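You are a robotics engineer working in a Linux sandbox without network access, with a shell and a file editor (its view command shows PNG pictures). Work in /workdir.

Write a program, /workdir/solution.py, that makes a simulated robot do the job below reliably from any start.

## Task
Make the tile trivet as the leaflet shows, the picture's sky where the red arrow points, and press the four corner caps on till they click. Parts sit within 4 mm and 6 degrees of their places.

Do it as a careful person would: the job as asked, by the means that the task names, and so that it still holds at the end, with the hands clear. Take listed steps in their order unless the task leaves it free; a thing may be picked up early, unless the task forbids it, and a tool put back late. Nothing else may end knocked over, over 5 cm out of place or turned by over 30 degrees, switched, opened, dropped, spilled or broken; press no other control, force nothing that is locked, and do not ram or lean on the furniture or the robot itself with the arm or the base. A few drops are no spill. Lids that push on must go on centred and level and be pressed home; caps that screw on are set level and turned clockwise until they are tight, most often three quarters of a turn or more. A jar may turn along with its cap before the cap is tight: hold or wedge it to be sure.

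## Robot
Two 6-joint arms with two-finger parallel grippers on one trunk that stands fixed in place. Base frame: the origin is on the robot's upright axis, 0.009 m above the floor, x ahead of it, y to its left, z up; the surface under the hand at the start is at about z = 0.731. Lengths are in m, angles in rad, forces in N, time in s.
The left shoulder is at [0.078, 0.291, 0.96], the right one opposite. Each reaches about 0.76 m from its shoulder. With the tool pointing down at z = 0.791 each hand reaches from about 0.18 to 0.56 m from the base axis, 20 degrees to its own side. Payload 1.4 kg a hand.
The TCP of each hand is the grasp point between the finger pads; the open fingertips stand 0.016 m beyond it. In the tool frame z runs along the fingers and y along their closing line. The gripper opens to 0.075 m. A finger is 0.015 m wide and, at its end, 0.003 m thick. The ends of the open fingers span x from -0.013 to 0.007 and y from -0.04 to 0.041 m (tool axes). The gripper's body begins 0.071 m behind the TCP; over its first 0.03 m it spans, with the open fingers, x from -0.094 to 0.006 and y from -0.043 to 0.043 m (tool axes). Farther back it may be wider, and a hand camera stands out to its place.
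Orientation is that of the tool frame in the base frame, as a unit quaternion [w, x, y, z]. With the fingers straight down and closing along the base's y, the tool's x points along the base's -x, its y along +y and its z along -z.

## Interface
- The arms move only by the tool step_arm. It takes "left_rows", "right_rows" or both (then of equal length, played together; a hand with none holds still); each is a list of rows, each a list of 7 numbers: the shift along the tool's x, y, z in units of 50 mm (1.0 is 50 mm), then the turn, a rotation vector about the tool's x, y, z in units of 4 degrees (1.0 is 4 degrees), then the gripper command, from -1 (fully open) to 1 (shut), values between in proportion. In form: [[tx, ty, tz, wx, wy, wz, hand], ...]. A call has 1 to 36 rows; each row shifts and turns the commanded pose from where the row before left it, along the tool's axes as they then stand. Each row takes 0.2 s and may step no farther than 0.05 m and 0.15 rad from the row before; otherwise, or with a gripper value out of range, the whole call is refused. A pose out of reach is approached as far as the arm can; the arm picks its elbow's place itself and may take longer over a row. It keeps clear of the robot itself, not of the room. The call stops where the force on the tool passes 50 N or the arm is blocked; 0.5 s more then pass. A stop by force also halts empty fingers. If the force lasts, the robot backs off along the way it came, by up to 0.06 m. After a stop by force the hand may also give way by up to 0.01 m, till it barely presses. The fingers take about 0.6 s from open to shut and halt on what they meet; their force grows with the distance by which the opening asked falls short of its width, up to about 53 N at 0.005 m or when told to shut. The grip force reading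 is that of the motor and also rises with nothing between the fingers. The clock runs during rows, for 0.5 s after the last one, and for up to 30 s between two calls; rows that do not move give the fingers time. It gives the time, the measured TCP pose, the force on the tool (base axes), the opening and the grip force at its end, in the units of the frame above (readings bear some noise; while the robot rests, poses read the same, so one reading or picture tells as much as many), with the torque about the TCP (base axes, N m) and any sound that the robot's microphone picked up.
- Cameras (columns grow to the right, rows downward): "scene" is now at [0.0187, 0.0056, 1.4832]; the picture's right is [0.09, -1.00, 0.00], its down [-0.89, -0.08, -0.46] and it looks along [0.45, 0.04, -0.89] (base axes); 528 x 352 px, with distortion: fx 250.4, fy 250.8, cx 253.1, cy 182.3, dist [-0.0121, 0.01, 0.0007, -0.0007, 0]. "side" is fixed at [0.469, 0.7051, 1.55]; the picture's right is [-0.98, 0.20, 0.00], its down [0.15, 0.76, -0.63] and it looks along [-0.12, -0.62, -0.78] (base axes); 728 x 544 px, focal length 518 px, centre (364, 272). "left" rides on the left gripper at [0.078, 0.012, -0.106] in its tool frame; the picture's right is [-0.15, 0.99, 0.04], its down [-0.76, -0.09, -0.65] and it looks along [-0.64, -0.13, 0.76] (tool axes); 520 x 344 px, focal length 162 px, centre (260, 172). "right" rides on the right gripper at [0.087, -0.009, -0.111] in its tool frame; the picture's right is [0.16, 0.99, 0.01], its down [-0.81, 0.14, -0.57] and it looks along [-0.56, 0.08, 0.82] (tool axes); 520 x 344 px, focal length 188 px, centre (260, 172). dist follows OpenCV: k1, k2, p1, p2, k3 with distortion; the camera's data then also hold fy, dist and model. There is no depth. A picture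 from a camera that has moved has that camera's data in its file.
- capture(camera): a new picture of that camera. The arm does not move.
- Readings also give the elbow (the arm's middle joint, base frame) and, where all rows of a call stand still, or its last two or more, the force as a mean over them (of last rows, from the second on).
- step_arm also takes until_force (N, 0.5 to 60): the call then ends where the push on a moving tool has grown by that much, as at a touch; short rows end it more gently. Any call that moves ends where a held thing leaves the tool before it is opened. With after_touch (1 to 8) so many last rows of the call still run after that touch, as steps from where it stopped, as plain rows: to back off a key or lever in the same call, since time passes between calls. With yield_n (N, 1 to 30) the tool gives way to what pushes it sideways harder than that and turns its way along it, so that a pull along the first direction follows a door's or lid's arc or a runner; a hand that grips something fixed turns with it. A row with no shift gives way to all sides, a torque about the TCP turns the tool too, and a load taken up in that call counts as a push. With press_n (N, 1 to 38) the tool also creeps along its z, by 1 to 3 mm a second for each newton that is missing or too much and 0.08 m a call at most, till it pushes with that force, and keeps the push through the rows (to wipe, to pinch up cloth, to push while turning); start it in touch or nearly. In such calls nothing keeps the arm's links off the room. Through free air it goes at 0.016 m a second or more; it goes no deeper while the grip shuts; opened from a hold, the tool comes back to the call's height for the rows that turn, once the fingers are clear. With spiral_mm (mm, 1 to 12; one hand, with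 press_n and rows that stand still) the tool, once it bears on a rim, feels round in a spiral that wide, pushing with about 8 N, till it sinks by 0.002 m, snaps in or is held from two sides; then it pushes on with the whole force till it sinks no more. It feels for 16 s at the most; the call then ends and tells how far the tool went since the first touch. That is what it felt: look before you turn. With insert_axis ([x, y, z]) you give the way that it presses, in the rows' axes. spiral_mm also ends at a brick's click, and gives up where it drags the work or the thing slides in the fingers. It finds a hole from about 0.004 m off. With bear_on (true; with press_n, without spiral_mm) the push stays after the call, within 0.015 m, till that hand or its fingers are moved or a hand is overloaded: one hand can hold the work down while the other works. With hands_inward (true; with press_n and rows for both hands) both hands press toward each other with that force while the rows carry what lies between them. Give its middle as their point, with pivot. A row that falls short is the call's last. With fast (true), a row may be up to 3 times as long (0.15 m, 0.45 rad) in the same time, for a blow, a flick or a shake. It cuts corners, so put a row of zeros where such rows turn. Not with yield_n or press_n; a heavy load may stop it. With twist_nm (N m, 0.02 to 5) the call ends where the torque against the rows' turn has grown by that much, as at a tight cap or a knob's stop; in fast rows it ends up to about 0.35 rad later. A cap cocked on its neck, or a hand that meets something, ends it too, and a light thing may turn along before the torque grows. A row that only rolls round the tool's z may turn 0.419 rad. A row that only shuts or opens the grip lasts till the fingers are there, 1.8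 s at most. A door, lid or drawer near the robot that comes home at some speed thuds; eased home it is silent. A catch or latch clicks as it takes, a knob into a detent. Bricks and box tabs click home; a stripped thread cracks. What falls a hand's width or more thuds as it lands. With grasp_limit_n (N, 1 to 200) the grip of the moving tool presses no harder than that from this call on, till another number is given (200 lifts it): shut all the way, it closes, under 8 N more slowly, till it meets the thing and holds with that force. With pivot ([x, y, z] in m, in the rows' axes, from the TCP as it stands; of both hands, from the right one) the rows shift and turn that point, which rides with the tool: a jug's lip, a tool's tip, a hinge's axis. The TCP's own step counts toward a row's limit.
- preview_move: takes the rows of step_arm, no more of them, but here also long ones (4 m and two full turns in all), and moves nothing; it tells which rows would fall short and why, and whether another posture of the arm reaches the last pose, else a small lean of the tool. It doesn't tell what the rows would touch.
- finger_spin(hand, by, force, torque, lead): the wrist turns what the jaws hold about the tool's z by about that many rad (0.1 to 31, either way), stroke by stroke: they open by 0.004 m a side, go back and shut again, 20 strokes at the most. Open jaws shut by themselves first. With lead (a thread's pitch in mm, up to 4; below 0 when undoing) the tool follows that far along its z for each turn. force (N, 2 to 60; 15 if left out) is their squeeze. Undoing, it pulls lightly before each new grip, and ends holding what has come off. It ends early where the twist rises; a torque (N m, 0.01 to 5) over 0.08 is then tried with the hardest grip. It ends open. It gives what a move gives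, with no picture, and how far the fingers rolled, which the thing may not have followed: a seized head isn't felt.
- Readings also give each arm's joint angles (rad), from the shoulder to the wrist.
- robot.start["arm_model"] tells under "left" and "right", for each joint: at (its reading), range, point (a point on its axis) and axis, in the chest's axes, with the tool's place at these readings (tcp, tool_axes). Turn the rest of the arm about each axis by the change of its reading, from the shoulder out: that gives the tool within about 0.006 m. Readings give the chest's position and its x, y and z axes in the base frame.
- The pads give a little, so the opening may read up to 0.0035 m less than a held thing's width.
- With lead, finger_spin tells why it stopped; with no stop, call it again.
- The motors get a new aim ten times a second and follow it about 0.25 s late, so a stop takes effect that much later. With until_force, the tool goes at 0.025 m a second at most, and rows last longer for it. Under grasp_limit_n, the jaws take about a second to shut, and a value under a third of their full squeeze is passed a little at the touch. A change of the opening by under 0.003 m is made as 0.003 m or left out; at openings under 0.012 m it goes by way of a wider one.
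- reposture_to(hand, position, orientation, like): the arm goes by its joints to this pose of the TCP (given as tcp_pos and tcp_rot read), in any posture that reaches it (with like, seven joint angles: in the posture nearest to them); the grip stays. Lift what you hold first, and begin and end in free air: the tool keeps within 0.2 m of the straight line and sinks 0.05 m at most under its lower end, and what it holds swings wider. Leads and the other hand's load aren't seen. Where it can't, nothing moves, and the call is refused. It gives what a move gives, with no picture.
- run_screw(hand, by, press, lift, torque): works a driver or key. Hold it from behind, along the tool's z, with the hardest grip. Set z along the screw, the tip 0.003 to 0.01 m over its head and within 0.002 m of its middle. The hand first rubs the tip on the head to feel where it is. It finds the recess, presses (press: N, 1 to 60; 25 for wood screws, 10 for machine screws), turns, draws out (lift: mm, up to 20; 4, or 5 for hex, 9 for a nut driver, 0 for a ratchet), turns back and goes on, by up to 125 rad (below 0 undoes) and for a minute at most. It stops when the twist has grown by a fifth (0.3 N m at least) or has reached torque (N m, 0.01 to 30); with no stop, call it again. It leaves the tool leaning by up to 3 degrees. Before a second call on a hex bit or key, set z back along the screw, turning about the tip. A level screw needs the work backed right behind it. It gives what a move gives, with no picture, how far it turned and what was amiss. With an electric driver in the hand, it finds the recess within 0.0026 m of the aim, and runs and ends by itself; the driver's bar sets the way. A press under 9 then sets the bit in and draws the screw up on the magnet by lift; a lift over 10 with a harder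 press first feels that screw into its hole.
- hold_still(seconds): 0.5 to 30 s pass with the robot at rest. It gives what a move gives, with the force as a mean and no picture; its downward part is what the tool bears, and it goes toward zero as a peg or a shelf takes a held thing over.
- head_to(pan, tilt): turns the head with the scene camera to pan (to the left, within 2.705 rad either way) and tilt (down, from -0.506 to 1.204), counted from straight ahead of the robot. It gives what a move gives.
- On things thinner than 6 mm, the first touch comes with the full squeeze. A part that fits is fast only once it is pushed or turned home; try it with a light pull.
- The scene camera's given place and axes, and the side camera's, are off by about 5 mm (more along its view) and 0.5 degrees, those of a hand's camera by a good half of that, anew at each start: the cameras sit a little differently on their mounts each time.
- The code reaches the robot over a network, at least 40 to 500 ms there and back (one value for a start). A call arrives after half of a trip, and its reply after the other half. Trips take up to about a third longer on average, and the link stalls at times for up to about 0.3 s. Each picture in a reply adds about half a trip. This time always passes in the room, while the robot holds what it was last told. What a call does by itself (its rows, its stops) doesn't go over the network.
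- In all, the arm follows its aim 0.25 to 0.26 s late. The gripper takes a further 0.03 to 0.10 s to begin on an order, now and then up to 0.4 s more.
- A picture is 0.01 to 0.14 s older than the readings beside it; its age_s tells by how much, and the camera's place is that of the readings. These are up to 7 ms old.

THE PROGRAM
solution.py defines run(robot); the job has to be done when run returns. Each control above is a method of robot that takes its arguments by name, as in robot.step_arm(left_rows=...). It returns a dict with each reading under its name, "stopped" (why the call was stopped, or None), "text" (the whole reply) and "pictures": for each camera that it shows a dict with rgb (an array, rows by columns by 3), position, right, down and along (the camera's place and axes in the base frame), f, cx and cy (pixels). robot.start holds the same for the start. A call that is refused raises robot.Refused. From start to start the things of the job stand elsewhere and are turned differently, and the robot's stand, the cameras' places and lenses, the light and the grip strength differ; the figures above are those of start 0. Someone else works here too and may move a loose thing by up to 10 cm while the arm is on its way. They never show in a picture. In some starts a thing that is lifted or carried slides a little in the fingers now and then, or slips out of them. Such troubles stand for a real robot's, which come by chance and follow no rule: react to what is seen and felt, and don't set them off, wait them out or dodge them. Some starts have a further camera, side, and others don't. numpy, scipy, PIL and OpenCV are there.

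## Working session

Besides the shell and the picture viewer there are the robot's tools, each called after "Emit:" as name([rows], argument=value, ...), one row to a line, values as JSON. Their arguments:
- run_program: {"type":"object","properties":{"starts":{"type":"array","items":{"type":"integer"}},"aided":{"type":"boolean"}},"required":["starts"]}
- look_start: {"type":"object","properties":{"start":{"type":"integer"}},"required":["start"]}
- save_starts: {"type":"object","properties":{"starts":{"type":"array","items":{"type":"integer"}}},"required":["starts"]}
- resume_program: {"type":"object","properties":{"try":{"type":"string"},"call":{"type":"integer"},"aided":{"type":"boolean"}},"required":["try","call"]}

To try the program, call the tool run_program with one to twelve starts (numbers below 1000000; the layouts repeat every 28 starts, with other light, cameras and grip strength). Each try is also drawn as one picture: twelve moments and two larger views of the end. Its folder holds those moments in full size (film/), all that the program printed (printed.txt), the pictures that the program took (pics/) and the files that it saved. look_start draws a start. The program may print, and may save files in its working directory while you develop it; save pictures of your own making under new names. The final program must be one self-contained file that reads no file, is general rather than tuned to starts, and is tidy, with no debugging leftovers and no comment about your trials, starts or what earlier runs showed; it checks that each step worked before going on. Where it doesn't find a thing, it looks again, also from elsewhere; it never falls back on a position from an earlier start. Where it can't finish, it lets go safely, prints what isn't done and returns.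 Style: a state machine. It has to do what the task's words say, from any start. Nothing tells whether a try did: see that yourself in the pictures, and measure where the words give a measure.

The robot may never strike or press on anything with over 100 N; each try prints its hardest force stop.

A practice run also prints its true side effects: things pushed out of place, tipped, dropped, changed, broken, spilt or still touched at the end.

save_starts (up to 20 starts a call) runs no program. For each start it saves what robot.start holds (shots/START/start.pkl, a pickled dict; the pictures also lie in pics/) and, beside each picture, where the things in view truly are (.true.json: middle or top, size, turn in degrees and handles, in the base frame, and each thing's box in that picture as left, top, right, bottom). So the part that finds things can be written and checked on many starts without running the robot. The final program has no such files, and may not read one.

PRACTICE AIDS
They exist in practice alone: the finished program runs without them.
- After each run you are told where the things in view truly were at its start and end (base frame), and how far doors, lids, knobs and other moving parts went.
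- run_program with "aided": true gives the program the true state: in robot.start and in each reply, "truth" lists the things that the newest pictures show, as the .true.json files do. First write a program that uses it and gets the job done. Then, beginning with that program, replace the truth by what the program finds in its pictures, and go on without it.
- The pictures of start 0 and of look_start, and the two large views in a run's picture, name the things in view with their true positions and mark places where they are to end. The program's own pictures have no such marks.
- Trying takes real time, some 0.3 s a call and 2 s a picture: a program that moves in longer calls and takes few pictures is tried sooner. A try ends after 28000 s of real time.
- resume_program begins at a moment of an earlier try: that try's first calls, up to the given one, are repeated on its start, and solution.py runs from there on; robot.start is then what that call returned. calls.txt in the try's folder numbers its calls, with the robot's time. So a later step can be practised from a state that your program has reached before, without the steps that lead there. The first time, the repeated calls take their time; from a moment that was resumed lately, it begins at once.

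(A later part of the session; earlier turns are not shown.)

```bash
cd /workdir && cat src/30*.py
```

```text
# ---------------------------------------------------------------- vision

PLATFORM = MM * np.array(box(174, 455, 775, 855))  # the robot's own, which overhangs the table
# How far a pose may lie from its guess (x, y, z, roll, pitch, yaw).
ON_TABLE = np.array([5 * MM, 5 * MM, 1 * MM, 0.2 * DEG, 0.2 * DEG, 4 * DEG])
IN_HAND = np.array([3 * MM, 1 * MM, 0.7 * MM, 0.2 * DEG, 1 * DEG, 0.5 * DEG])
BRASS_TONES = np.array([1.68, 0.44, 1.0])
OUTLINE_ONLY = np.array([1, 1, 0.06, 0.5, 0.1, 0.02])  # a cap's outline tells little but x and y


def tones(rgb):
    """Brightness and two colour contrasts, in which exposure and colour cast are offsets."""
    mix = np.array([[0.2, 1.0, 0.5], [0.2, -1.0, 0.5], [0.2, 0.0, -1.0]], np.float32)
    return np.log(np.asarray(rgb, np.float32) + 25) @ mix


def shaded(eye, points, boxes):
    """Which points have one of the boxes between them and the eye."""
    steps = (boxes - points[:, None, None]) / (eye - points + 1e-12)[:, None, None]
    enter, leave = steps.min(2).max(-1), steps.max(2).min(-1)
    return ((enter < leave) & (leave > 0) & (enter < 1)).any(1)


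class View:
    """A picture without lens distortion, and the pose of its camera."""

    def __init__(self, picture, pose):
        self.pose = pose
        self.focal = picture["f"]
        self.centre = np.array([picture["cx"], picture["cy"]]) - 0.5
        self.rgb = np.asarray(picture["rgb"], np.float32)
        if picture.get("dist") is not None:
            plain = np.array([[self.focal, 0, self.centre[0]], [0, self.focal, self.centre[1]],
                              [0, 0, 1]])
            lens = plain.copy()
            lens[1, 1] = picture["fy"]
            maps = cv2.initUndistortRectifyMap(lens, np.asarray(picture["dist"]), None, plain,
                                               self.rgb.shape[1::-1], cv2.CV_32FC1)
            self.rgb = cv2.remap(self.rgb, *maps, cv2.INTER_CUBIC).clip(0, 255)
        self.clear = np.pad(np.ones(np.subtract(self.rgb.shape[:2], 6), np.uint8), 3)
        self.blank(np.c_[tuple(combinations(*np.linspace(*PLATFORM, 25).T))])

    def pixels(self, points):
        local = carried(inverse(self.pose), points)
        return local[..., :2] / np.maximum(local[..., 2:], 1e-3) * self.focal + self.centre

    def at_height(self, point, height):
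        """Where the line of sight to a point passes a height."""
        sight = point - origin(self.pose)
        return point + sight * (height - point[2]) / sight[2]

    def blank(self, points):
        """Leaves out what lies behind the hull of these points."""
        ahead = points[carried(inverse(self.pose), points)[:, 2] > 0.01]
        if len(ahead):
            cv2.fillConvexPoly(self.clear, cv2.convexHull(np.int32(self.pixels(ahead).round())), 0)

    def without(self, shape, pose):
        """The same view with a thing left out."""
        view = copy.copy(self)
        view.clear = self.clear.copy()
        for corners in grown(shape.boxes, MM):
            view.blank(carried(pose, np.c_[tuple(combinations(*corners.T))]))
        return view

    def shows(self, points):
        spots = self.pixels(points).astype(np.float32)
        seen = cv2.remap(self.clear, spots.reshape(-1, spots.shape[-2], 2), None, cv2.INTER_NEAREST)
        return seen.reshape(spots.shape[:-1]) > 0

    def colours(self, spots):
        return cv2.remap(self.rgb, spots.astype(np.float32), None, cv2.INTER_LINEAR,
                         borderMode=cv2.BORDER_REPLICATE)

    def from_above(self, plane, xs, ys):
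        """The picture laid onto a plane (columns along its x), and which cells it covers."""
        points = carried(plane, np.dstack(np.meshgrid(xs, ys, 0.0)))
        return self.colours(self.pixels(points)), self.shows(points)

    def likeness(self, shape, pose, reach, turns, cell):
        """How well the shape's top matches on a grid of places round a pose, at its best turn.

        Returns the places, their scores (1 is perfect) and their turns, in the pose's frame.
        """
        half = int(shape.radius / cell) + 1
        xs, ys = (cell * np.arange(-n, n + 1) for n in half + np.int32(np.ones(2) * reach / cell))
        rgb, seen = self.from_above(pose @ shift(z=shape.face), xs, ys)
        picture = tones(cv2.GaussianBlur(rgb, (0, 0), 0.6))
        seen = np.float32(seen)[..., None]
        picture *= seen

        def total(layers, kernel):
            return cv2.filter2D(layers, -1, kernel)[half:-half, half:-half]

        scores = []
        for turn in turns:
            pattern, weight = shape.pattern(turn, cell, half)
            weighted = pattern * weight[..., None]
            power = (weighted * pattern).sum(2)
            sums = total(np.dstack([picture, (picture ** 2).sum(2), seen]), weight)
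            mine, area = sums[..., :3], sums[..., 4] + 1e-3
            its = np.dstack([total(seen, layer) for layer in cv2.split(weighted)])
            common = cv2.matchTemplate(picture, weighted, cv2.TM_CCORR) - (mine * its).sum(2) / area
            my_energy = sums[..., 3] - (mine ** 2).sum(2) / area
            its_energy = total(seen, power) - (its ** 2).sum(2) / area
            scores.append(2 * common / (my_energy + 0.7 * its_energy + 0.3 * power.sum()))
        places = np.dstack(np.meshgrid(xs[half:-half], ys[half:-half], 0.0))
        return (places.reshape(-1, 3), np.max(scores, 0).ravel(),
                np.asarray(turns)[np.argmax(scores, 0)].ravel())

    def search(self, shape, pose, reach, turns, cell):
        """The best match near a pose, and its score."""
        places, scores, turns = self.likeness(shape, pose, reach, turns, cell)
        best = scores.argmax()
        return pose @ level(*places[best], turns[best]), scores[best]

    def brass_on(self, shape, guess):
        """The spot where the board looks more like a cap than like itself, and how plainly so."""
        pose, _ = self.measure(shape, guess)
        xs, ys = (np.arange(-half, half + 1) * shape.unit for half in shape.middle)
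        points = np.dstack(np.meshgrid(xs, ys, shape.face)).reshape(-1, 3)
        eye, caps = origin(inverse(pose) @ self.pose), shape.boxes[shape.boxes[:, 0, 2] > 0.01]
        rgb, seen = self.from_above(pose @ shift(z=shape.face), xs, ys)
        seen &= ~shaded(eye, points, grown(caps, 3 * MM)).reshape(seen.shape)
        rgb *= np.median(shape.look[seen] / (rgb[seen] + 1), 0)
        picture, expected = (np.minimum(tones(cv2.GaussianBlur(image, (0, 0), 1.2)), [9, 9, 1.1]) * [0.6, 2, 1]
                             for image in (rgb, shape.look))
        unexpected = np.min([length(picture - np.roll(expected, slip, (0, 1)))
                             for slip in zip(*combinations([-2, 0, 2], [-2, 0, 2]))], 0)
        scores = cv2.GaussianBlur(np.tanh(8 * (unexpected - length(picture - BRASS_TONES))) * seen, (0, 0), 4.5)
        return carried(pose, points)[scores.argmax()], scores.max()

    def coverage(self, bodies):
        """How well the outline of each set of points covers the brass thing near it, at best."""
        spots = self.pixels(bodies)
        size = int(np.ptp(spots, axis=1).max()) + 8
        window = tones(cv2.getRectSubPix(self.rgb, (2 * size, 2 * size), spots.mean((0, 1))))
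        window -= np.median(window, (0, 1))
        brass = np.tanh(10 * (window[..., 2] - 0.3 * np.minimum(window[..., 0], 0) - 0.3))
        fits = []
        for outline_ in spots - spots.mean(1, keepdims=True) + size / 2:
            mask = np.zeros((size, size), np.float32)
            cv2.fillConvexPoly(mask, cv2.convexHull(np.int32(16 * outline_)), 1, shift=4)
            fits.append(cv2.matchTemplate(brass, mask, cv2.TM_CCORR).max())
        return np.array(fits) / max(brass[brass > 0].sum(), 0.2 * size ** 2)

    def visible_edges(self, shape, pose, others=()):
        """The edge samples in sight; others are (shape, pose) pairs that may hide some."""
        edges = shape.edges_from(origin(inverse(pose) @ self.pose))
        points = carried(pose, edges[:, :3])
        visible = self.shows(points)
        for other, place in others:
            visible &= ~shaded(origin(inverse(place) @ self.pose),
                               carried(inverse(place), points), grown(other.boxes, 1.5 * MM))
        return edges[visible]

    def project(self, pose, edges):
        """The pixel of each edge sample and the direction across the edge there."""
        spots = self.pixels(carried(pose, edges[:, :3]))
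        along = self.pixels(carried(pose, edges[:, :3] + 1e-4 * edges[:, 3:6])) - spots
        return spots, along[..., ::-1] * [1, -1] / length(along)[..., None]

    def choose(self, shape, poses):
        """Of poses close together, the one whose edges lie on the strongest contrasts."""
        edges = self.visible_edges(shape, poses[len(poses) // 2])
        if not len(edges):
            return poses[len(poses) // 2]
        spots, normals = self.project(poses, edges)
        one, other = (np.sqrt(self.colours(spots + side * normals) + 25) for side in (-1, 1))
        return poses[np.tanh(length(one - other) / 2).sum(1).argmax()]

    def trace(self, pose, edges, radius):
        """Looks across each edge sample for the edge; gives pixels, normals and what was found."""
        spots, normals = self.project(pose, edges)
        offsets = np.arange(-radius - 3, radius + 3.1, 0.5)
        profile = np.sqrt(self.colours(spots[:, None] + offsets[:, None] * normals[:, None]) + 25)
        step = length(ndimage.gaussian_filter1d(profile, 1.4, 1, order=1))
        line = 3 * ndimage.gaussian_filter1d(profile.mean(2), 1.4, 1, order=2, truncate=6)
        strength, offsets = np.where(edges[:, 6:] > 0, line, step)[:, 5:-5], offsets[6:-6]
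        before, here, after = strength[:, :-2], strength[:, 1:-1], strength[:, 2:]
        peaks = (here > before) & (here >= after) & (here > 0.08)
        merit = peaks * np.sqrt(np.abs(here)) * np.exp(-(offsets / radius) ** 2)
        pick = np.arange(len(edges)), merit.argmax(1)
        bend = np.minimum(before - 2 * here + after, -1e-9)
        found = offsets[pick[1]] + (0.25 * (before - after) / bend)[pick].clip(-0.25, 0.25)
        return spots + found[:, None] * normals, normals, peaks[pick]

    def fit(self, shape, guess, spread, others=(), radii=(2, 1.5)):
        """Moves the shape's edges onto the picture's, keeping near the guess by its spread.

        Returns the pose and the share of the visible edges that agree with it.
        """
        pose, stiffness = guess, np.asarray(spread) ** -2.0
        for radius in radii:
            edges = self.visible_edges(shape, pose, others)
            if len(edges) < 6:
                return guess, 0.0
            spots, normals, found = self.trace(pose, edges, radius)
            for _ in range(5):
                relative = inverse(self.pose) @ pose
                local = carried(relative, edges[:, :3])
                miss = ((spots - self.pixels(carried(pose, edges[:, :3]))) * normals).sum(1)
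                slope = np.c_[normals, -(normals * local[:, :2]).sum(1) / local[:, 2]]
                slope = self.focal / local[:, 2:] * slope @ relative[:3, :3]
                slope = np.c_[slope, np.cross(edges[:, :3], slope)]
                weighted = slope.T * found / (1 + (4 * miss / radius) ** 2) / 0.5
                pose = pose @ from_twist(np.linalg.solve(
                    weighted @ slope + np.diag(stiffness),
                    weighted @ miss - stiffness * between(guess, pose)))
        return pose, np.sum(found & (np.abs(miss) < 0.7)) / max(len(edges), 0.12 * len(shape.edges))

    def measure(self, shape, guess, others=(), spread=ON_TABLE):
        """The pose of a thing that lies within some millimetres of the guess, and how well it fits."""
        along, across = {"board": (9, 9), "rail": (9, 3), "tile": (3, 3), "cap": (12, 12)}[shape.kind]
        x, y, turn = combinations(*(MM * np.arange(-n, n + 1, 1 if n < 9 else 1.5) for n in (along, across)),
                                  np.arange(-2, 3) * 1.2 * MM / max(shape.size[0], 0.05))
        return self.fit(shape, self.choose(shape, guess @ level(x, y, 0, turn)),
                        spread * (OUTLINE_ONLY if shape.kind == "cap" else 1), others,
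                        (3, 2, 2) if shape.kind == "board" else (2, 1.5))


def camera_pose(picture):
    pose = shift(*picture["position"])
    axes = np.column_stack([picture["right"], picture["down"], picture["along"]])
    pose[:3, :3] = Rotation.from_matrix(axes).as_matrix()
    return pose
```

```bash
cd /workdir && cat src/40*.py src/50*.py
```

```text
# ---------------------------------------------------------------- the arms

TIP = shift(z=0.016)
WIDEST = 0.075
ROW_UNITS = np.repeat([0.05, 4 * DEG], 3)
LOST_MOTION = np.array([0.0052, 0.0055, 0.001, 0.001, 0.0033, 0.002])  # to friction and play
STIFFNESS = np.array([70, 70, 70, 10, 10, 10])  # of the joints, in N m per rad
HARDEST_PRESS = 45
FINGER = MM * np.array([[9, -1.5, 17], [-9, -1.5, 17], [9, 5, 17], [9, 14, -15], [9, 34, -52],
                        [9, 34, -72], [-90, -1.5, -72]])
PALM = MM * np.array([[8, 70, -58], [8, -70, -58], [0, 60, -160], [0, -60, -160]])


def hand_at(spot, tilt=0.0, roll=0.0):
    """The tool pose with the fingertips at a spot, closing along its y, leaning along its x."""
    return spot @ spin(X, roll) @ spin(Y, -np.asarray(tilt)) @ DOWN @ inverse(TIP)


def windup_for(side, joints, force):
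    """How far the aim has to lead the joints for the fingertips to bear straight down."""
    heights = (forward(side, joints[..., None, :] + 1e-4 * np.eye(7, 6)) @ TIP)[..., 2, 3]
    return force * (heights[..., 6:] - heights[..., :6]) / 1e-4 / STIFFNESS


class Arm:
    """One arm with its gripper and camera. Its poses are true ones, not readings."""

    overhang = 0.0  # how much farther the fingertips stand out than the camera's views suggest

    def __init__(self, robot, side):
        self.robot, self.side = robot, side
        self.errors = np.zeros(len(ERROR_SPREAD))
        self.swing, self.lead, self.windup = 0.0, np.zeros(6), np.zeros(6)
        self.note(robot.start)
        self.opening, self.clicked = self.width, False
        self.load = self.hold = None  # the part in the fingers, and its pose in the tool's frame

    def note(self, reply):
        w, x, y, z = reply[self.side + "_tcp_rot"]
        self.reading = shift(*reply[self.side + "_tcp_pos"])
        self.reading[:3, :3] = Rotation.from_quat([x, y, z, w]).as_matrix()
        self.joints = backward(self.side, self.reading)
        # The first joint's link trails its motor by the play in the gear.
        self.swing = np.clip(self.swing, self.joints[0] - BACKLASH, self.joints[0] + BACKLASH)
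        self.joints[0] = self.swing
        self.width = reply[self.side + "_width"]

    @property
    def pose(self):
        return self.pose_at(self.joints)

    def pose_at(self, joints):
        return true_pose(self.side, joints, self.errors) @ shift(z=self.overhang)

    def joints_for(self, pose):
        pose = inverse(arm_mount(self.side, self.errors)) @ pose @ shift(z=-self.overhang)
        joints = backward(self.side, pose, JOINTS_LOW[2] + max(self.errors[2], 0))
        return joints - joint_errors(joints - joint_errors(joints, self.errors), self.errors)

    def reaches(self, pose, margin=0.06):
        joints, margin = self.joints_for(pose), margin * np.array([1, 1, 3, 1, 1, 1])
        return ((joints > JOINTS_LOW + margin) & (joints < JOINTS_HIGH - margin)).all(-1)

    def play(self, steps):
        """Sends steps (shift and turn in the tool's axes) as rows; returns the last reply."""
        rows = [[*(step / ROW_UNITS).tolist(), float(1 - 2 * min(self.opening / WIDEST, 1))]
                for step in steps]
        for first in range(0, len(rows), 36):
            reply = self.robot.step_arm(**{self.side + "_rows": rows[first:first + 36]})
            self.note(reply)
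            self.clicked |= any(sound in str(reply.get("heard")) for sound in ("snap", "click"))
            if reply["stopped"]:
                self.lead = self.windup = np.zeros(6)
                raise Setback(reply["stopped"])
        return reply

    def drive(self, joints):
        """Sends a row for each set of joint angles, aiming ahead by the motion that gets lost."""
        aims = [self.joints + self.lead]
        for before, after in zip([self.joints, *joints], joints):
            self.lead = np.clip(self.lead + 1.5 * (after - before), -LOST_MOTION, LOST_MOTION)
            aims.append(after + self.lead)
        aims = forward(self.side, np.array(aims))
        return self.play(between(aims[:-1], aims[1:]))

    def follow(self, path, stride):
        """Moves through closely spaced poses, slowing down toward the last."""
        joints = np.r_[[self.joints], self.joints_for(path).clip(JOINTS_LOW, JOINTS_HIGH)]
        poses = forward(self.side, joints)
        steps = between(poses[:-1], poses[1:])
        rows = np.r_[0, np.cumsum(np.maximum(length(steps[:, :3]) / stride, length(steps[:, 3:]) / 0.11))]
        left = np.r_[np.arange(int(rows[-1]), 0, -1), 0.3, 0]
        marks = rows[-1] - left[left <= rows[-1]]
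        return self.drive(np.column_stack([np.interp(marks, rows, joint) for joint in joints.T]))

    def go(self, goal, stride=0.012):
        """Moves along a straight line."""
        self.follow(straight(self.pose, goal), stride)

    def route(self, goal, pull):
        """Poses on a way to the goal that draws in by pull, but keeps off the arm's own column."""
        shoulder, stage = SHOULDERS[self.side], np.linspace(-0.25, 1.25, 90)
        share = stage.clip(0, 1)
        poses = self.pose_at(self.joints + np.outer(share, self.joints_for(goal) - self.joints))
        swung = origin(poses) - shoulder
        x, y, z = (swung[0] + np.outer(share, swung[-1] - swung[0])).T
        radius = np.maximum(np.hypot(x, y) - pull * (1 - 4 * np.abs(stage - share)),
                            np.minimum(length(swung[:, :2]), 0.3))
        bearing = np.arctan2(y, x)
        poses = spin(Z, bearing - np.arctan2(swung[:, 1], swung[:, 0])) @ poses
        poses[:, :3, 3] = shoulder + np.c_[radius * np.cos(bearing), radius * np.sin(bearing), z]
        return poses

    def settle(self, goal, tolerance, most_strain=0.025):
        """Goes to the goal and takes up what the soft joints leave over.

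        Returns the strain: how far beyond the goal that has put the aim.
        """
        strain = np.zeros(3)
        self.go(goal)
        for attempt in range(6):
            miss = origin(goal) - origin(self.pose)
            if length(miss) < tolerance * (1 + 0.15 * attempt):
                break
            strain += miss
            if length(strain) > most_strain:
                raise Setback("something is in the hand's way")
            self.go(goal)
        return strain

    def nudge(self, vector, stride=0.005):
        """Shifts the aim by a vector; against something, that makes a light push."""
        return self.follow(straight(self.pose, shift(*vector) @ self.pose), stride)

    def stir(self, radius):
        """Leads the aim round a level spiral, out and back in."""
        angle = np.linspace(0, 4 * np.pi, 60)
        out = radius * np.sin(angle / 4)
        self.follow(shift(out * np.cos(angle), out * np.sin(angle)) @ self.pose, 0.005)

    def press(self, force):
        """Winds the joints up so that the resting fingertips bear straight down with this force."""
        windup = windup_for(self.side, self.joints, force)
        rows = int(np.abs(windup - self.windup).sum() / 0.04) + 3
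        aims = forward(self.side, self.joints + np.linspace(self.windup, windup, rows))
        reply = self.play(np.r_[between(aims[:-1], aims[1:]), np.zeros((1, 6))])
        if not force or "out of reach" not in reply["text"]:
            self.windup = windup

    def press_home(self):
        """Bears down harder and harder until there is a click, and tells whether there was."""
        for force in range(10, HARDEST_PRESS + 1, 5):
            if not self.clicked:
                self.press(force)
        self.press(0)
        return self.clicked

    def grip(self, opening):
        self.opening = opening
        self.play(np.zeros((2, 6)))

    def holds(self):
        return self.load is not None and self.width > self.load.shape.thinnest - 4 * MM

    def camera_at(self, joints, mount, errors):
        return true_pose(self.side, joints, errors) @ mount @ from_twist(errors[CAMERA_MOUNT])

    def look(self):
        picture = self.robot.capture(camera=self.side)["pictures"][self.side]
        self.mount = inverse(self.reading) @ camera_pose(picture)
        pose, view = self.pose, View(picture, self.camera_at(self.joints, self.mount, self.errors))
        for hand in 1, -1:
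            view.blank(carried(pose, (FINGER + [0, self.width / 2, 0]) * [1, hand, 1]))
        view.blank(carried(pose, PALM))
        return view


def sightings_in(looks, shape, board, least):
    """For each arm's good looks at the board: joints, camera mount and the board in that camera."""
    sightings = {arm: [] for arm, *_ in looks}
    for arm, joints, mount, view in looks:
        view.pose = arm.camera_at(joints, mount, arm.errors)
        guess, _ = view.search(shape, board, 0.06, SMALL_TURNS["board"], 3 * MM)
        found, share = view.fit(shape, guess, np.repeat([0.02, 0.1], 3), radii=(10, 6, 4, 2, 2))
        if share > 0.8:
            sightings[arm].append((joints, mount, inverse(view.pose) @ found))
    if min(map(len, sightings.values())) < least:
        raise Setback("too few good views of the board")
    return sightings


def calibrate(sightings, board):
    """Finds the arms' errors from their sightings of the resting board.

    Returns the board's true pose and the factor by which the kit is larger than assumed.
    """
    arms = list(sightings)
    spread = np.r_[0.012, 0.012, 0.02, 0.008, 0.03, np.tile(ERROR_SPREAD, len(arms))]
    noise = np.repeat([0.35 * MM, 0.09 * DEG], 3)

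    def unpack(values):
        values = values * spread
        return board @ level(*values[:4]), 1 + values[4], values[5:].reshape(len(arms), -1)

    def misfit(values):
        place, factor, all_errors = unpack(values)
        misses = [values]
        for arm, errors in zip(arms, all_errors):
            joints, mounts, seen = map(np.array, zip(*sightings[arm]))
            seen[:, :3, 3] *= factor
            misses += list(between(place, arm.camera_at(joints, mounts, errors) @ seen) / noise)
        return np.concatenate(misses)

    place, factor, all_errors = unpack(least_squares(misfit, 0 * spread, loss="soft_l1", f_scale=2,
                                                     ftol=1e-5).x)
    for arm, errors in zip(arms, all_errors):
        arm.errors = errors
    return place, factor
# ---------------------------------------------------------------- the table and what is on it

TABLE_HEIGHT = 0.735  # roughly; the calibration finds it
CELL = 2 * MM
MAP_X, MAP_Y = np.arange(0, 1.0, CELL), np.arange(-0.9, 0.9, CELL)
COLUMNS = MM * np.array([box(55, 55, 850, 990, 60, y) for y in (-300, 300)])
ALL_TURNS = {"board": np.arange(0, 360, 10) * DEG, "tile": np.arange(0, 360, 15) * DEG,
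             "rail": np.arange(-90, 90, 3) * DEG, "cap": np.zeros(1)}
SMALL_TURNS = {"board": np.arange(-12, 13, 2) * DEG, "tile": np.arange(-15, 16, 3) * DEG,
               "rail": np.arange(-5, 6) * DEG, "cap": np.zeros(1)}
WIDE_TURNS = np.arange(-40, 41, 4) * DEG
FAIR_LIKENESS, GOOD_LIKENESS = 0.5, 0.68


class Part:
    """A piece of the kit: where it lies, and its slot on the board once it is built in."""

    def __init__(self, name, shape):
        self.name, self.shape = name, shape
        self.pose = self.slot = None
        self.sighting, self.score = None, 0.0  # where, and how well, the scene camera saw it


def map_cells(points):
    """Index of the map cell under each point."""
    return (np.clip(np.round((points[..., 1] - MAP_Y[0]) / CELL), 0, len(MAP_Y) - 1).astype(int),
            np.clip(np.round((points[..., 0] - MAP_X[0]) / CELL), 0, len(MAP_X) - 1).astype(int))


def depth_inside(mask):
    return CELL * cv2.distanceTransform(mask.astype(np.uint8), cv2.DIST_L2, 5)


def footprint(pose, corners):
    """The four corners of a box's base, in map pixels."""
    (x0, y0, _), (x1, y1, _) = corners
    rows, columns = map_cells(carried(pose, np.array([[x0, y0, 0], [x1, y0, 0],
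                                                      [x1, y1, 0], [x0, y1, 0]])))
    return np.int32(np.c_[columns, rows])


class Table:
    """What is known of the table top: its height, its free area and the kit's parts."""

    def __init__(self, arms, scale, board_pose):
        self.arms, self.unit = arms, scale * MM
        self.height = board_pose[2, 3] - BOARD_HEIGHT * self.unit
        self.board = Part("board", board_shape(scale))
        self.board.pose = board_pose
        self.parts = [Part(f"tile {column + 1} of row {row + 1}", tile_shape(scale, row, column))
                      for row in range(3) for column in range(4)]
        for name, shape, count in (("short rail", rail_shape(scale, False), 2),
                                   ("long rail", rail_shape(scale, True), 2),
                                   ("cap", cap_shape(scale), 4)):
            self.parts += [Part(name, shape) for _ in range(count)]
        self.bare = self.top = self.fixtures = self.walls = self.earlier = self.changed = None
        self.false_finds = []
        self.vain_tries = []  # tool poses at which the present step met a setback

    def loose(self):
        return [part for part in self.parts if part.slot is None and part.pose is not None]

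    def built(self):
        return [part for part in self.parts if part.slot is not None]

    def missing(self):
        return [part for part in self.parts if part.slot is None and part.pose is None]

    def lying_in(self, area):
        return [part for part in self.loose()
                if area[map_cells(carried(part.pose, part.shape.underside))].any()]

    def on_table(self, part):
        return part.pose[2, 3] < self.height + 4 * MM

    def camouflaged(self, part):
        """Whether it is a cap on the board, which only spot_on_board can make out."""
        return part.name == "cap" and not self.on_table(part)

    def look_of(self, part):
        return part.shape if self.on_table(part) else part.shape.trimmed()

    def view_for(self, shape, view):
        """The view in which to seek a part on the table; much of the trivet looks like a cap."""
        return view.without(self.board.shape, self.board.pose) if shape.kind == "cap" else view

    def solids(self, without=None):
        """Shape and pose of the board, as far as it is built, and of the loose parts."""
        return [(part.shape, part.pose) for part in [self.board] + self.loose() if part is not without]

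    def laid_flat(self, view):
        rgb, seen = view.from_above(shift(z=self.height), MAP_X, MAP_Y)
        return tones(cv2.GaussianBlur(rgb, (0, 0), 1.5)), seen

    def find_surface(self, view):
        """Maps the bare table: the even surface that surrounds the board."""
        picture, seen = self.laid_flat(view)
        around = self.area([self.board], 0.08) & ~self.area([self.board], 0.02) & seen
        alike = (np.abs(picture - np.median(picture[around], 0)) < [0.3, 0.07, 0.1]).all(2)
        contrast = length(cv2.morphologyEx(picture, cv2.MORPH_GRADIENT, np.ones((3, 3))))
        patches = ndimage.label(depth_inside(seen & alike & (contrast < 0.04)) > 4 * MM)[0]
        touching = np.flatnonzero(np.bincount(patches[around & (patches > 0)]) > 50)
        span = np.zeros(patches.shape, np.uint8)
        core = np.isin(patches, touching).astype(np.uint8)
        cv2.fillConvexPoly(span, cv2.convexHull(cv2.findNonZero(core)), 1)
        near = MAP_X < self.board.pose[0, 3] + 0.1
        self.bare = depth_inside(~((core > 0) | (patches > 0) & (span > 0) & near)) < 0.01

    def find_fixtures(self):
        """Maps what is neither table nor kit; behind the table's near edge it may stand tall."""
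        self.bare |= self.area([self.board] + [part for part in self.loose() if part.score > GOOD_LIKENESS], 0.015)
        self.top = depth_inside(depth_inside(~(self.bare | self.area(self.loose(), 0.015))) < 0.018) > 0.018
        behind = ~self.top & np.maximum.accumulate(self.top, 1)
        self.fixtures = np.minimum(2 * depth_inside(behind), 0.3)
        self.walls = depth_inside(depth_inside(~behind) < 0.025)
        for corners in grown(np.array([PLATFORM, *COLUMNS]), 5 * MM):
            cv2.fillConvexPoly(self.fixtures, footprint(shift(), corners), corners[1, 2] - self.height)

    @staticmethod
    def area(parts, margin, moves=(shift(),)):
        """The map cells under these parts, after each of the moves."""
        mask = np.zeros((len(MAP_Y), len(MAP_X)), np.uint8)
        for part in parts:
            for move in moves:
                bulk = grown(np.outer([-1, 1], part.shape.size), margin)
                cv2.fillConvexPoly(mask, footprint(move @ part.pose, bulk), 1)
        return mask > 0

    def heights(self, without, widest_skirt):
        """Height of the kit above the table, each thing with a 45 degree skirt as a margin."""
        layers = []
        for shape, pose in self.solids(without):
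            for corners in shape.boxes:
                top = pose[2, 3] + corners[1, 2] - self.height
                layers += [(top - skirt, footprint(pose, grown(corners, skirt)))
                           for skirt in np.arange(0, min(top, widest_skirt + MM), CELL)]
        heights = np.zeros_like(self.fixtures)
        for height, corners in sorted(layers, key=lambda layer: layer[0]):
            cv2.fillConvexPoly(heights, corners, height)
        return heights

    def relief(self, without=None):
        """Height of all that the hands have to keep clear of."""
        return np.maximum(self.heights(without, 0.01), self.fixtures)

    def rests(self, part):
        """The ways in which a part may lie near its place: flat, or leaning on what is under it."""
        points, near, heights = part.shape.underside, [0, -0.01, 0.01], self.heights(part, 0)
        planes = [UP * heights[map_cells(origin(part.pose))]] + [
            linprog(UP, -(points + UP), -ground, bounds=(None, None)).x
            for ground in heights[map_cells(carried(shift(*combinations(near, near)) @ part.pose, 0.85 * points))]]
        return [flat(part.pose, self.height + z) @ spin(Y, -x) @ spin(X, y)
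                for x, y, z in dict.fromkeys(map(tuple, np.round(planes, 3))) if np.hypot(x, y) < 0.4]

    def review(self, view, undisturbed):
        """Follows the board and the loose parts in a new scene picture; forgets what is gone."""
        board = self.board
        guess, _ = view.search(board.shape, board.pose, 0.14, WIDE_TURNS, 5 * MM)
        board.pose, _ = view.measure(board.shape, guess, spread=ON_TABLE * [1, 1, 1e-3, 1e-3, 1e-3, 1])
        for part in self.built():
            part.pose = board.pose @ part.slot
        for part in self.loose():
            if view.shows(carried(part.pose, part.shape.underside)).mean() > 0.8 and not self.camouflaged(part):
                undisturbed &= self.follow(self.view_for(part.shape, view), part)
        picture, seen = self.laid_flat(view)
        picture -= np.median(picture[seen & self.bare], 0)
        if undisturbed or self.earlier is None:
            self.earlier = picture
        self.changed = cv2.blur(length(picture - self.earlier), (7, 7)) > 0.12

    def follow(self, view, part):
        """Looks for a part where it was, and tells whether it is still about there."""
        before = part.pose if part.sighting is None else part.sighting
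        pose, score = view.search(self.look_of(part), before, 0.021, SMALL_TURNS[part.shape.kind], 3 * MM)
        if score < part.score - 0.12:
            part.pose = None
        elif score > FAIR_LIKENESS and length(origin(pose) - origin(before)) > 0.018:
            part.pose = part.sighting = pose
        elif score > FAIR_LIKENESS and part.sighting is None:
            part.sighting = pose
        part.score = max(part.score, score - 0.03)
        return part.pose is not None

    def doubt(self, part):
        """Forgets where a part lies, and is slower to find it there again."""
        self.false_finds.append((part.shape, origin(part.pose)))
        part.pose = part.sighting = None

    def identify(self, view, part):
        """Checks in a close picture which tile lies there, and which way up."""
        turns = np.add.outer(np.arange(0, 360, 90), [-8, 0, 8]).ravel() * DEG
        found = {tile: view.search(tile.shape, part.pose, 0.021, turns, 3 * MM) for tile in self.parts
                 if tile.shape.kind == "tile" and tile.slot is None}
        tile = max(found, key=lambda other: found[other][1] + 0.02 * (other is part))
        pose, score = found[tile]
        if score > GOOD_LIKENESS and (tile is not part or abs(between(part.pose, pose)[5]) > 45 * DEG):
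            part.pose = part.sighting = None
            tile.pose, tile.sighting, tile.score = pose, None, FAIR_LIKENESS
            raise Setback(f"the {part.name} looks different from close by")

    def spot_on_board(self, view, cap):
        """Looks for a loose cap on the board, in a hand camera's picture."""
        spot, score = view.brass_on(self.board.shape, self.board.pose)
        rail_top = self.board.pose[2, 3] + RAIL_HEIGHT * self.unit
        under = map_cells(view.at_height(spot, rail_top + 7 * MM))
        floor = min(self.height + self.heights(cap, 0)[under], rail_top)
        cap.pose = shift(*view.at_height(spot, floor + 7 * MM)[:2], floor) if score > 0.15 else None

    def discover(self, views, least):
        """Looks all over the table for the missing parts, and for better matches of the doubtful ones."""
        sought = self.missing() + [part for part in self.loose() if part.score < least - 0.1]
        self.match(views, [part for part in sought if part.shape.kind != "cap"], least, 0.09, 0.35)
        self.match(views, [part for part in sought if part.shape.kind == "cap"], least, 0.05, 0.8)
        for part in sought:
            if part.pose is None and part.sighting is not None:
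                self.look_under(part)
        self.find_fixtures()

    def look_under(self, part):
        """Takes a vanished part to be where it was, if another has come to lie there."""
        part.pose, part.score = part.sighting, 0.0
        covers = [other for other in self.lying_in(self.area([part], -3 * MM)) if other is not part]
        for other in covers:
            other.pose = flat(other.pose, part.pose[2, 3] + 0.6 * part.shape.size[2])
        if not covers:
            part.pose = None

    def match(self, views, missing, least, window, least_table):
        """Gives the parts the best matches that have enough table in a window round them.

        On the board, it only takes places where the picture has changed.
        """
        middle = shift(0.47, -0.05, self.height)
        known = (self.bare | self.area([self.board] + self.loose(), 0.012)
                 | np.outer(np.abs(MAP_Y) < PLATFORM[1, 1], MAP_X < 0.225))
        table = cv2.blur(np.float32(known), (int(window / CELL),) * 2)
        board = self.area([self.board], 6 * MM)
        ways, scores, turns = {}, {}, {}
        for shape in {part.shape for part in missing}:
            looks = [shape] + [shape.trimmed()] * bool((board & self.changed).any())
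            ways[shape] = [(self.view_for(shape, view), look) for look in looks for view in views]
            places, scores[shape], turns[shape] = map(np.array, zip(*(
                view.likeness(look, middle, (0.35, 0.75), ALL_TURNS[shape.kind], 4 * MM) for view, look in ways[shape])))
            points = carried(middle, places[0])
            cells = map_cells(points)
            scores[shape][len(views):] *= board[cells]
            scores[shape] -= np.maximum(least_table - table[cells], 0)
            for doubted, spot in self.false_finds:
                scores[shape] -= 0.15 * (doubted is shape) * (length(points - spot) < 0.03)
            lookalikes = [part for part in self.built() if part.shape.kind == shape.kind == "rail"]
            scores[shape] -= (self.area(lookalikes, 6 * MM) | board & ~(self.changed & (shape.kind != "cap")))[cells]
        while missing:
            vacant = ~self.area(self.loose(), 6 * MM)[cells]
            part = max(missing, key=lambda other: (scores[other.shape] * vacant).max())
            missing.remove(part)
            shape = part.shape
            which, best = np.unravel_index((scores[shape] * vacant).argmax(), scores[shape].shape)
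            view, look = ways[shape][which]
            guess = self.rested(shape, level(*points[best], turns[shape][which, best]), view)
            pose, score = view.search(look, guess, 0.004, SMALL_TURNS[shape.kind], 3 * MM)
            if min(score, scores[shape][which, best] + 0.1) > least:
                part.pose = part.sighting = pose
                part.score = FAIR_LIKENESS if which % len(views) else score

    def rested(self, shape, pose, view):
        """Moves a part up along the line of sight, onto the board under it."""
        boxes = grown(self.board.shape.boxes, 2 * MM)
        for height in np.array([RAIL_HEIGHT, TILE_HEIGHT, 0]) * self.unit + self.board.pose[2, 3]:
            higher = level(*view.at_height(origin(pose), height), heading(pose))
            points = carried(inverse(self.board.pose) @ higher, shape.underside)[:, None]
            if ((points > boxes[:, 0]) & (points < boxes[:, 1])).all(2).any(1).mean() > 0.5:
                return higher
        return pose


def find_board(view, shape, height):
    """The bare board's pose anywhere in the scene picture; its height follows from its size."""
    guess, score = view.search(shape, shift(0.47, 0, height), (0.28, 0.55), ALL_TURNS["board"], 6 * MM)
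    pose, share = view.fit(shape, guess, [0.02, 0.02, 0.08, 1e-4, 1e-4, 0.1], radii=(6, 4, 3, 2, 2))
    if score < FAIR_LIKENESS or share < 0.4:
        raise Setback("the board is not in view")
    return pose
```

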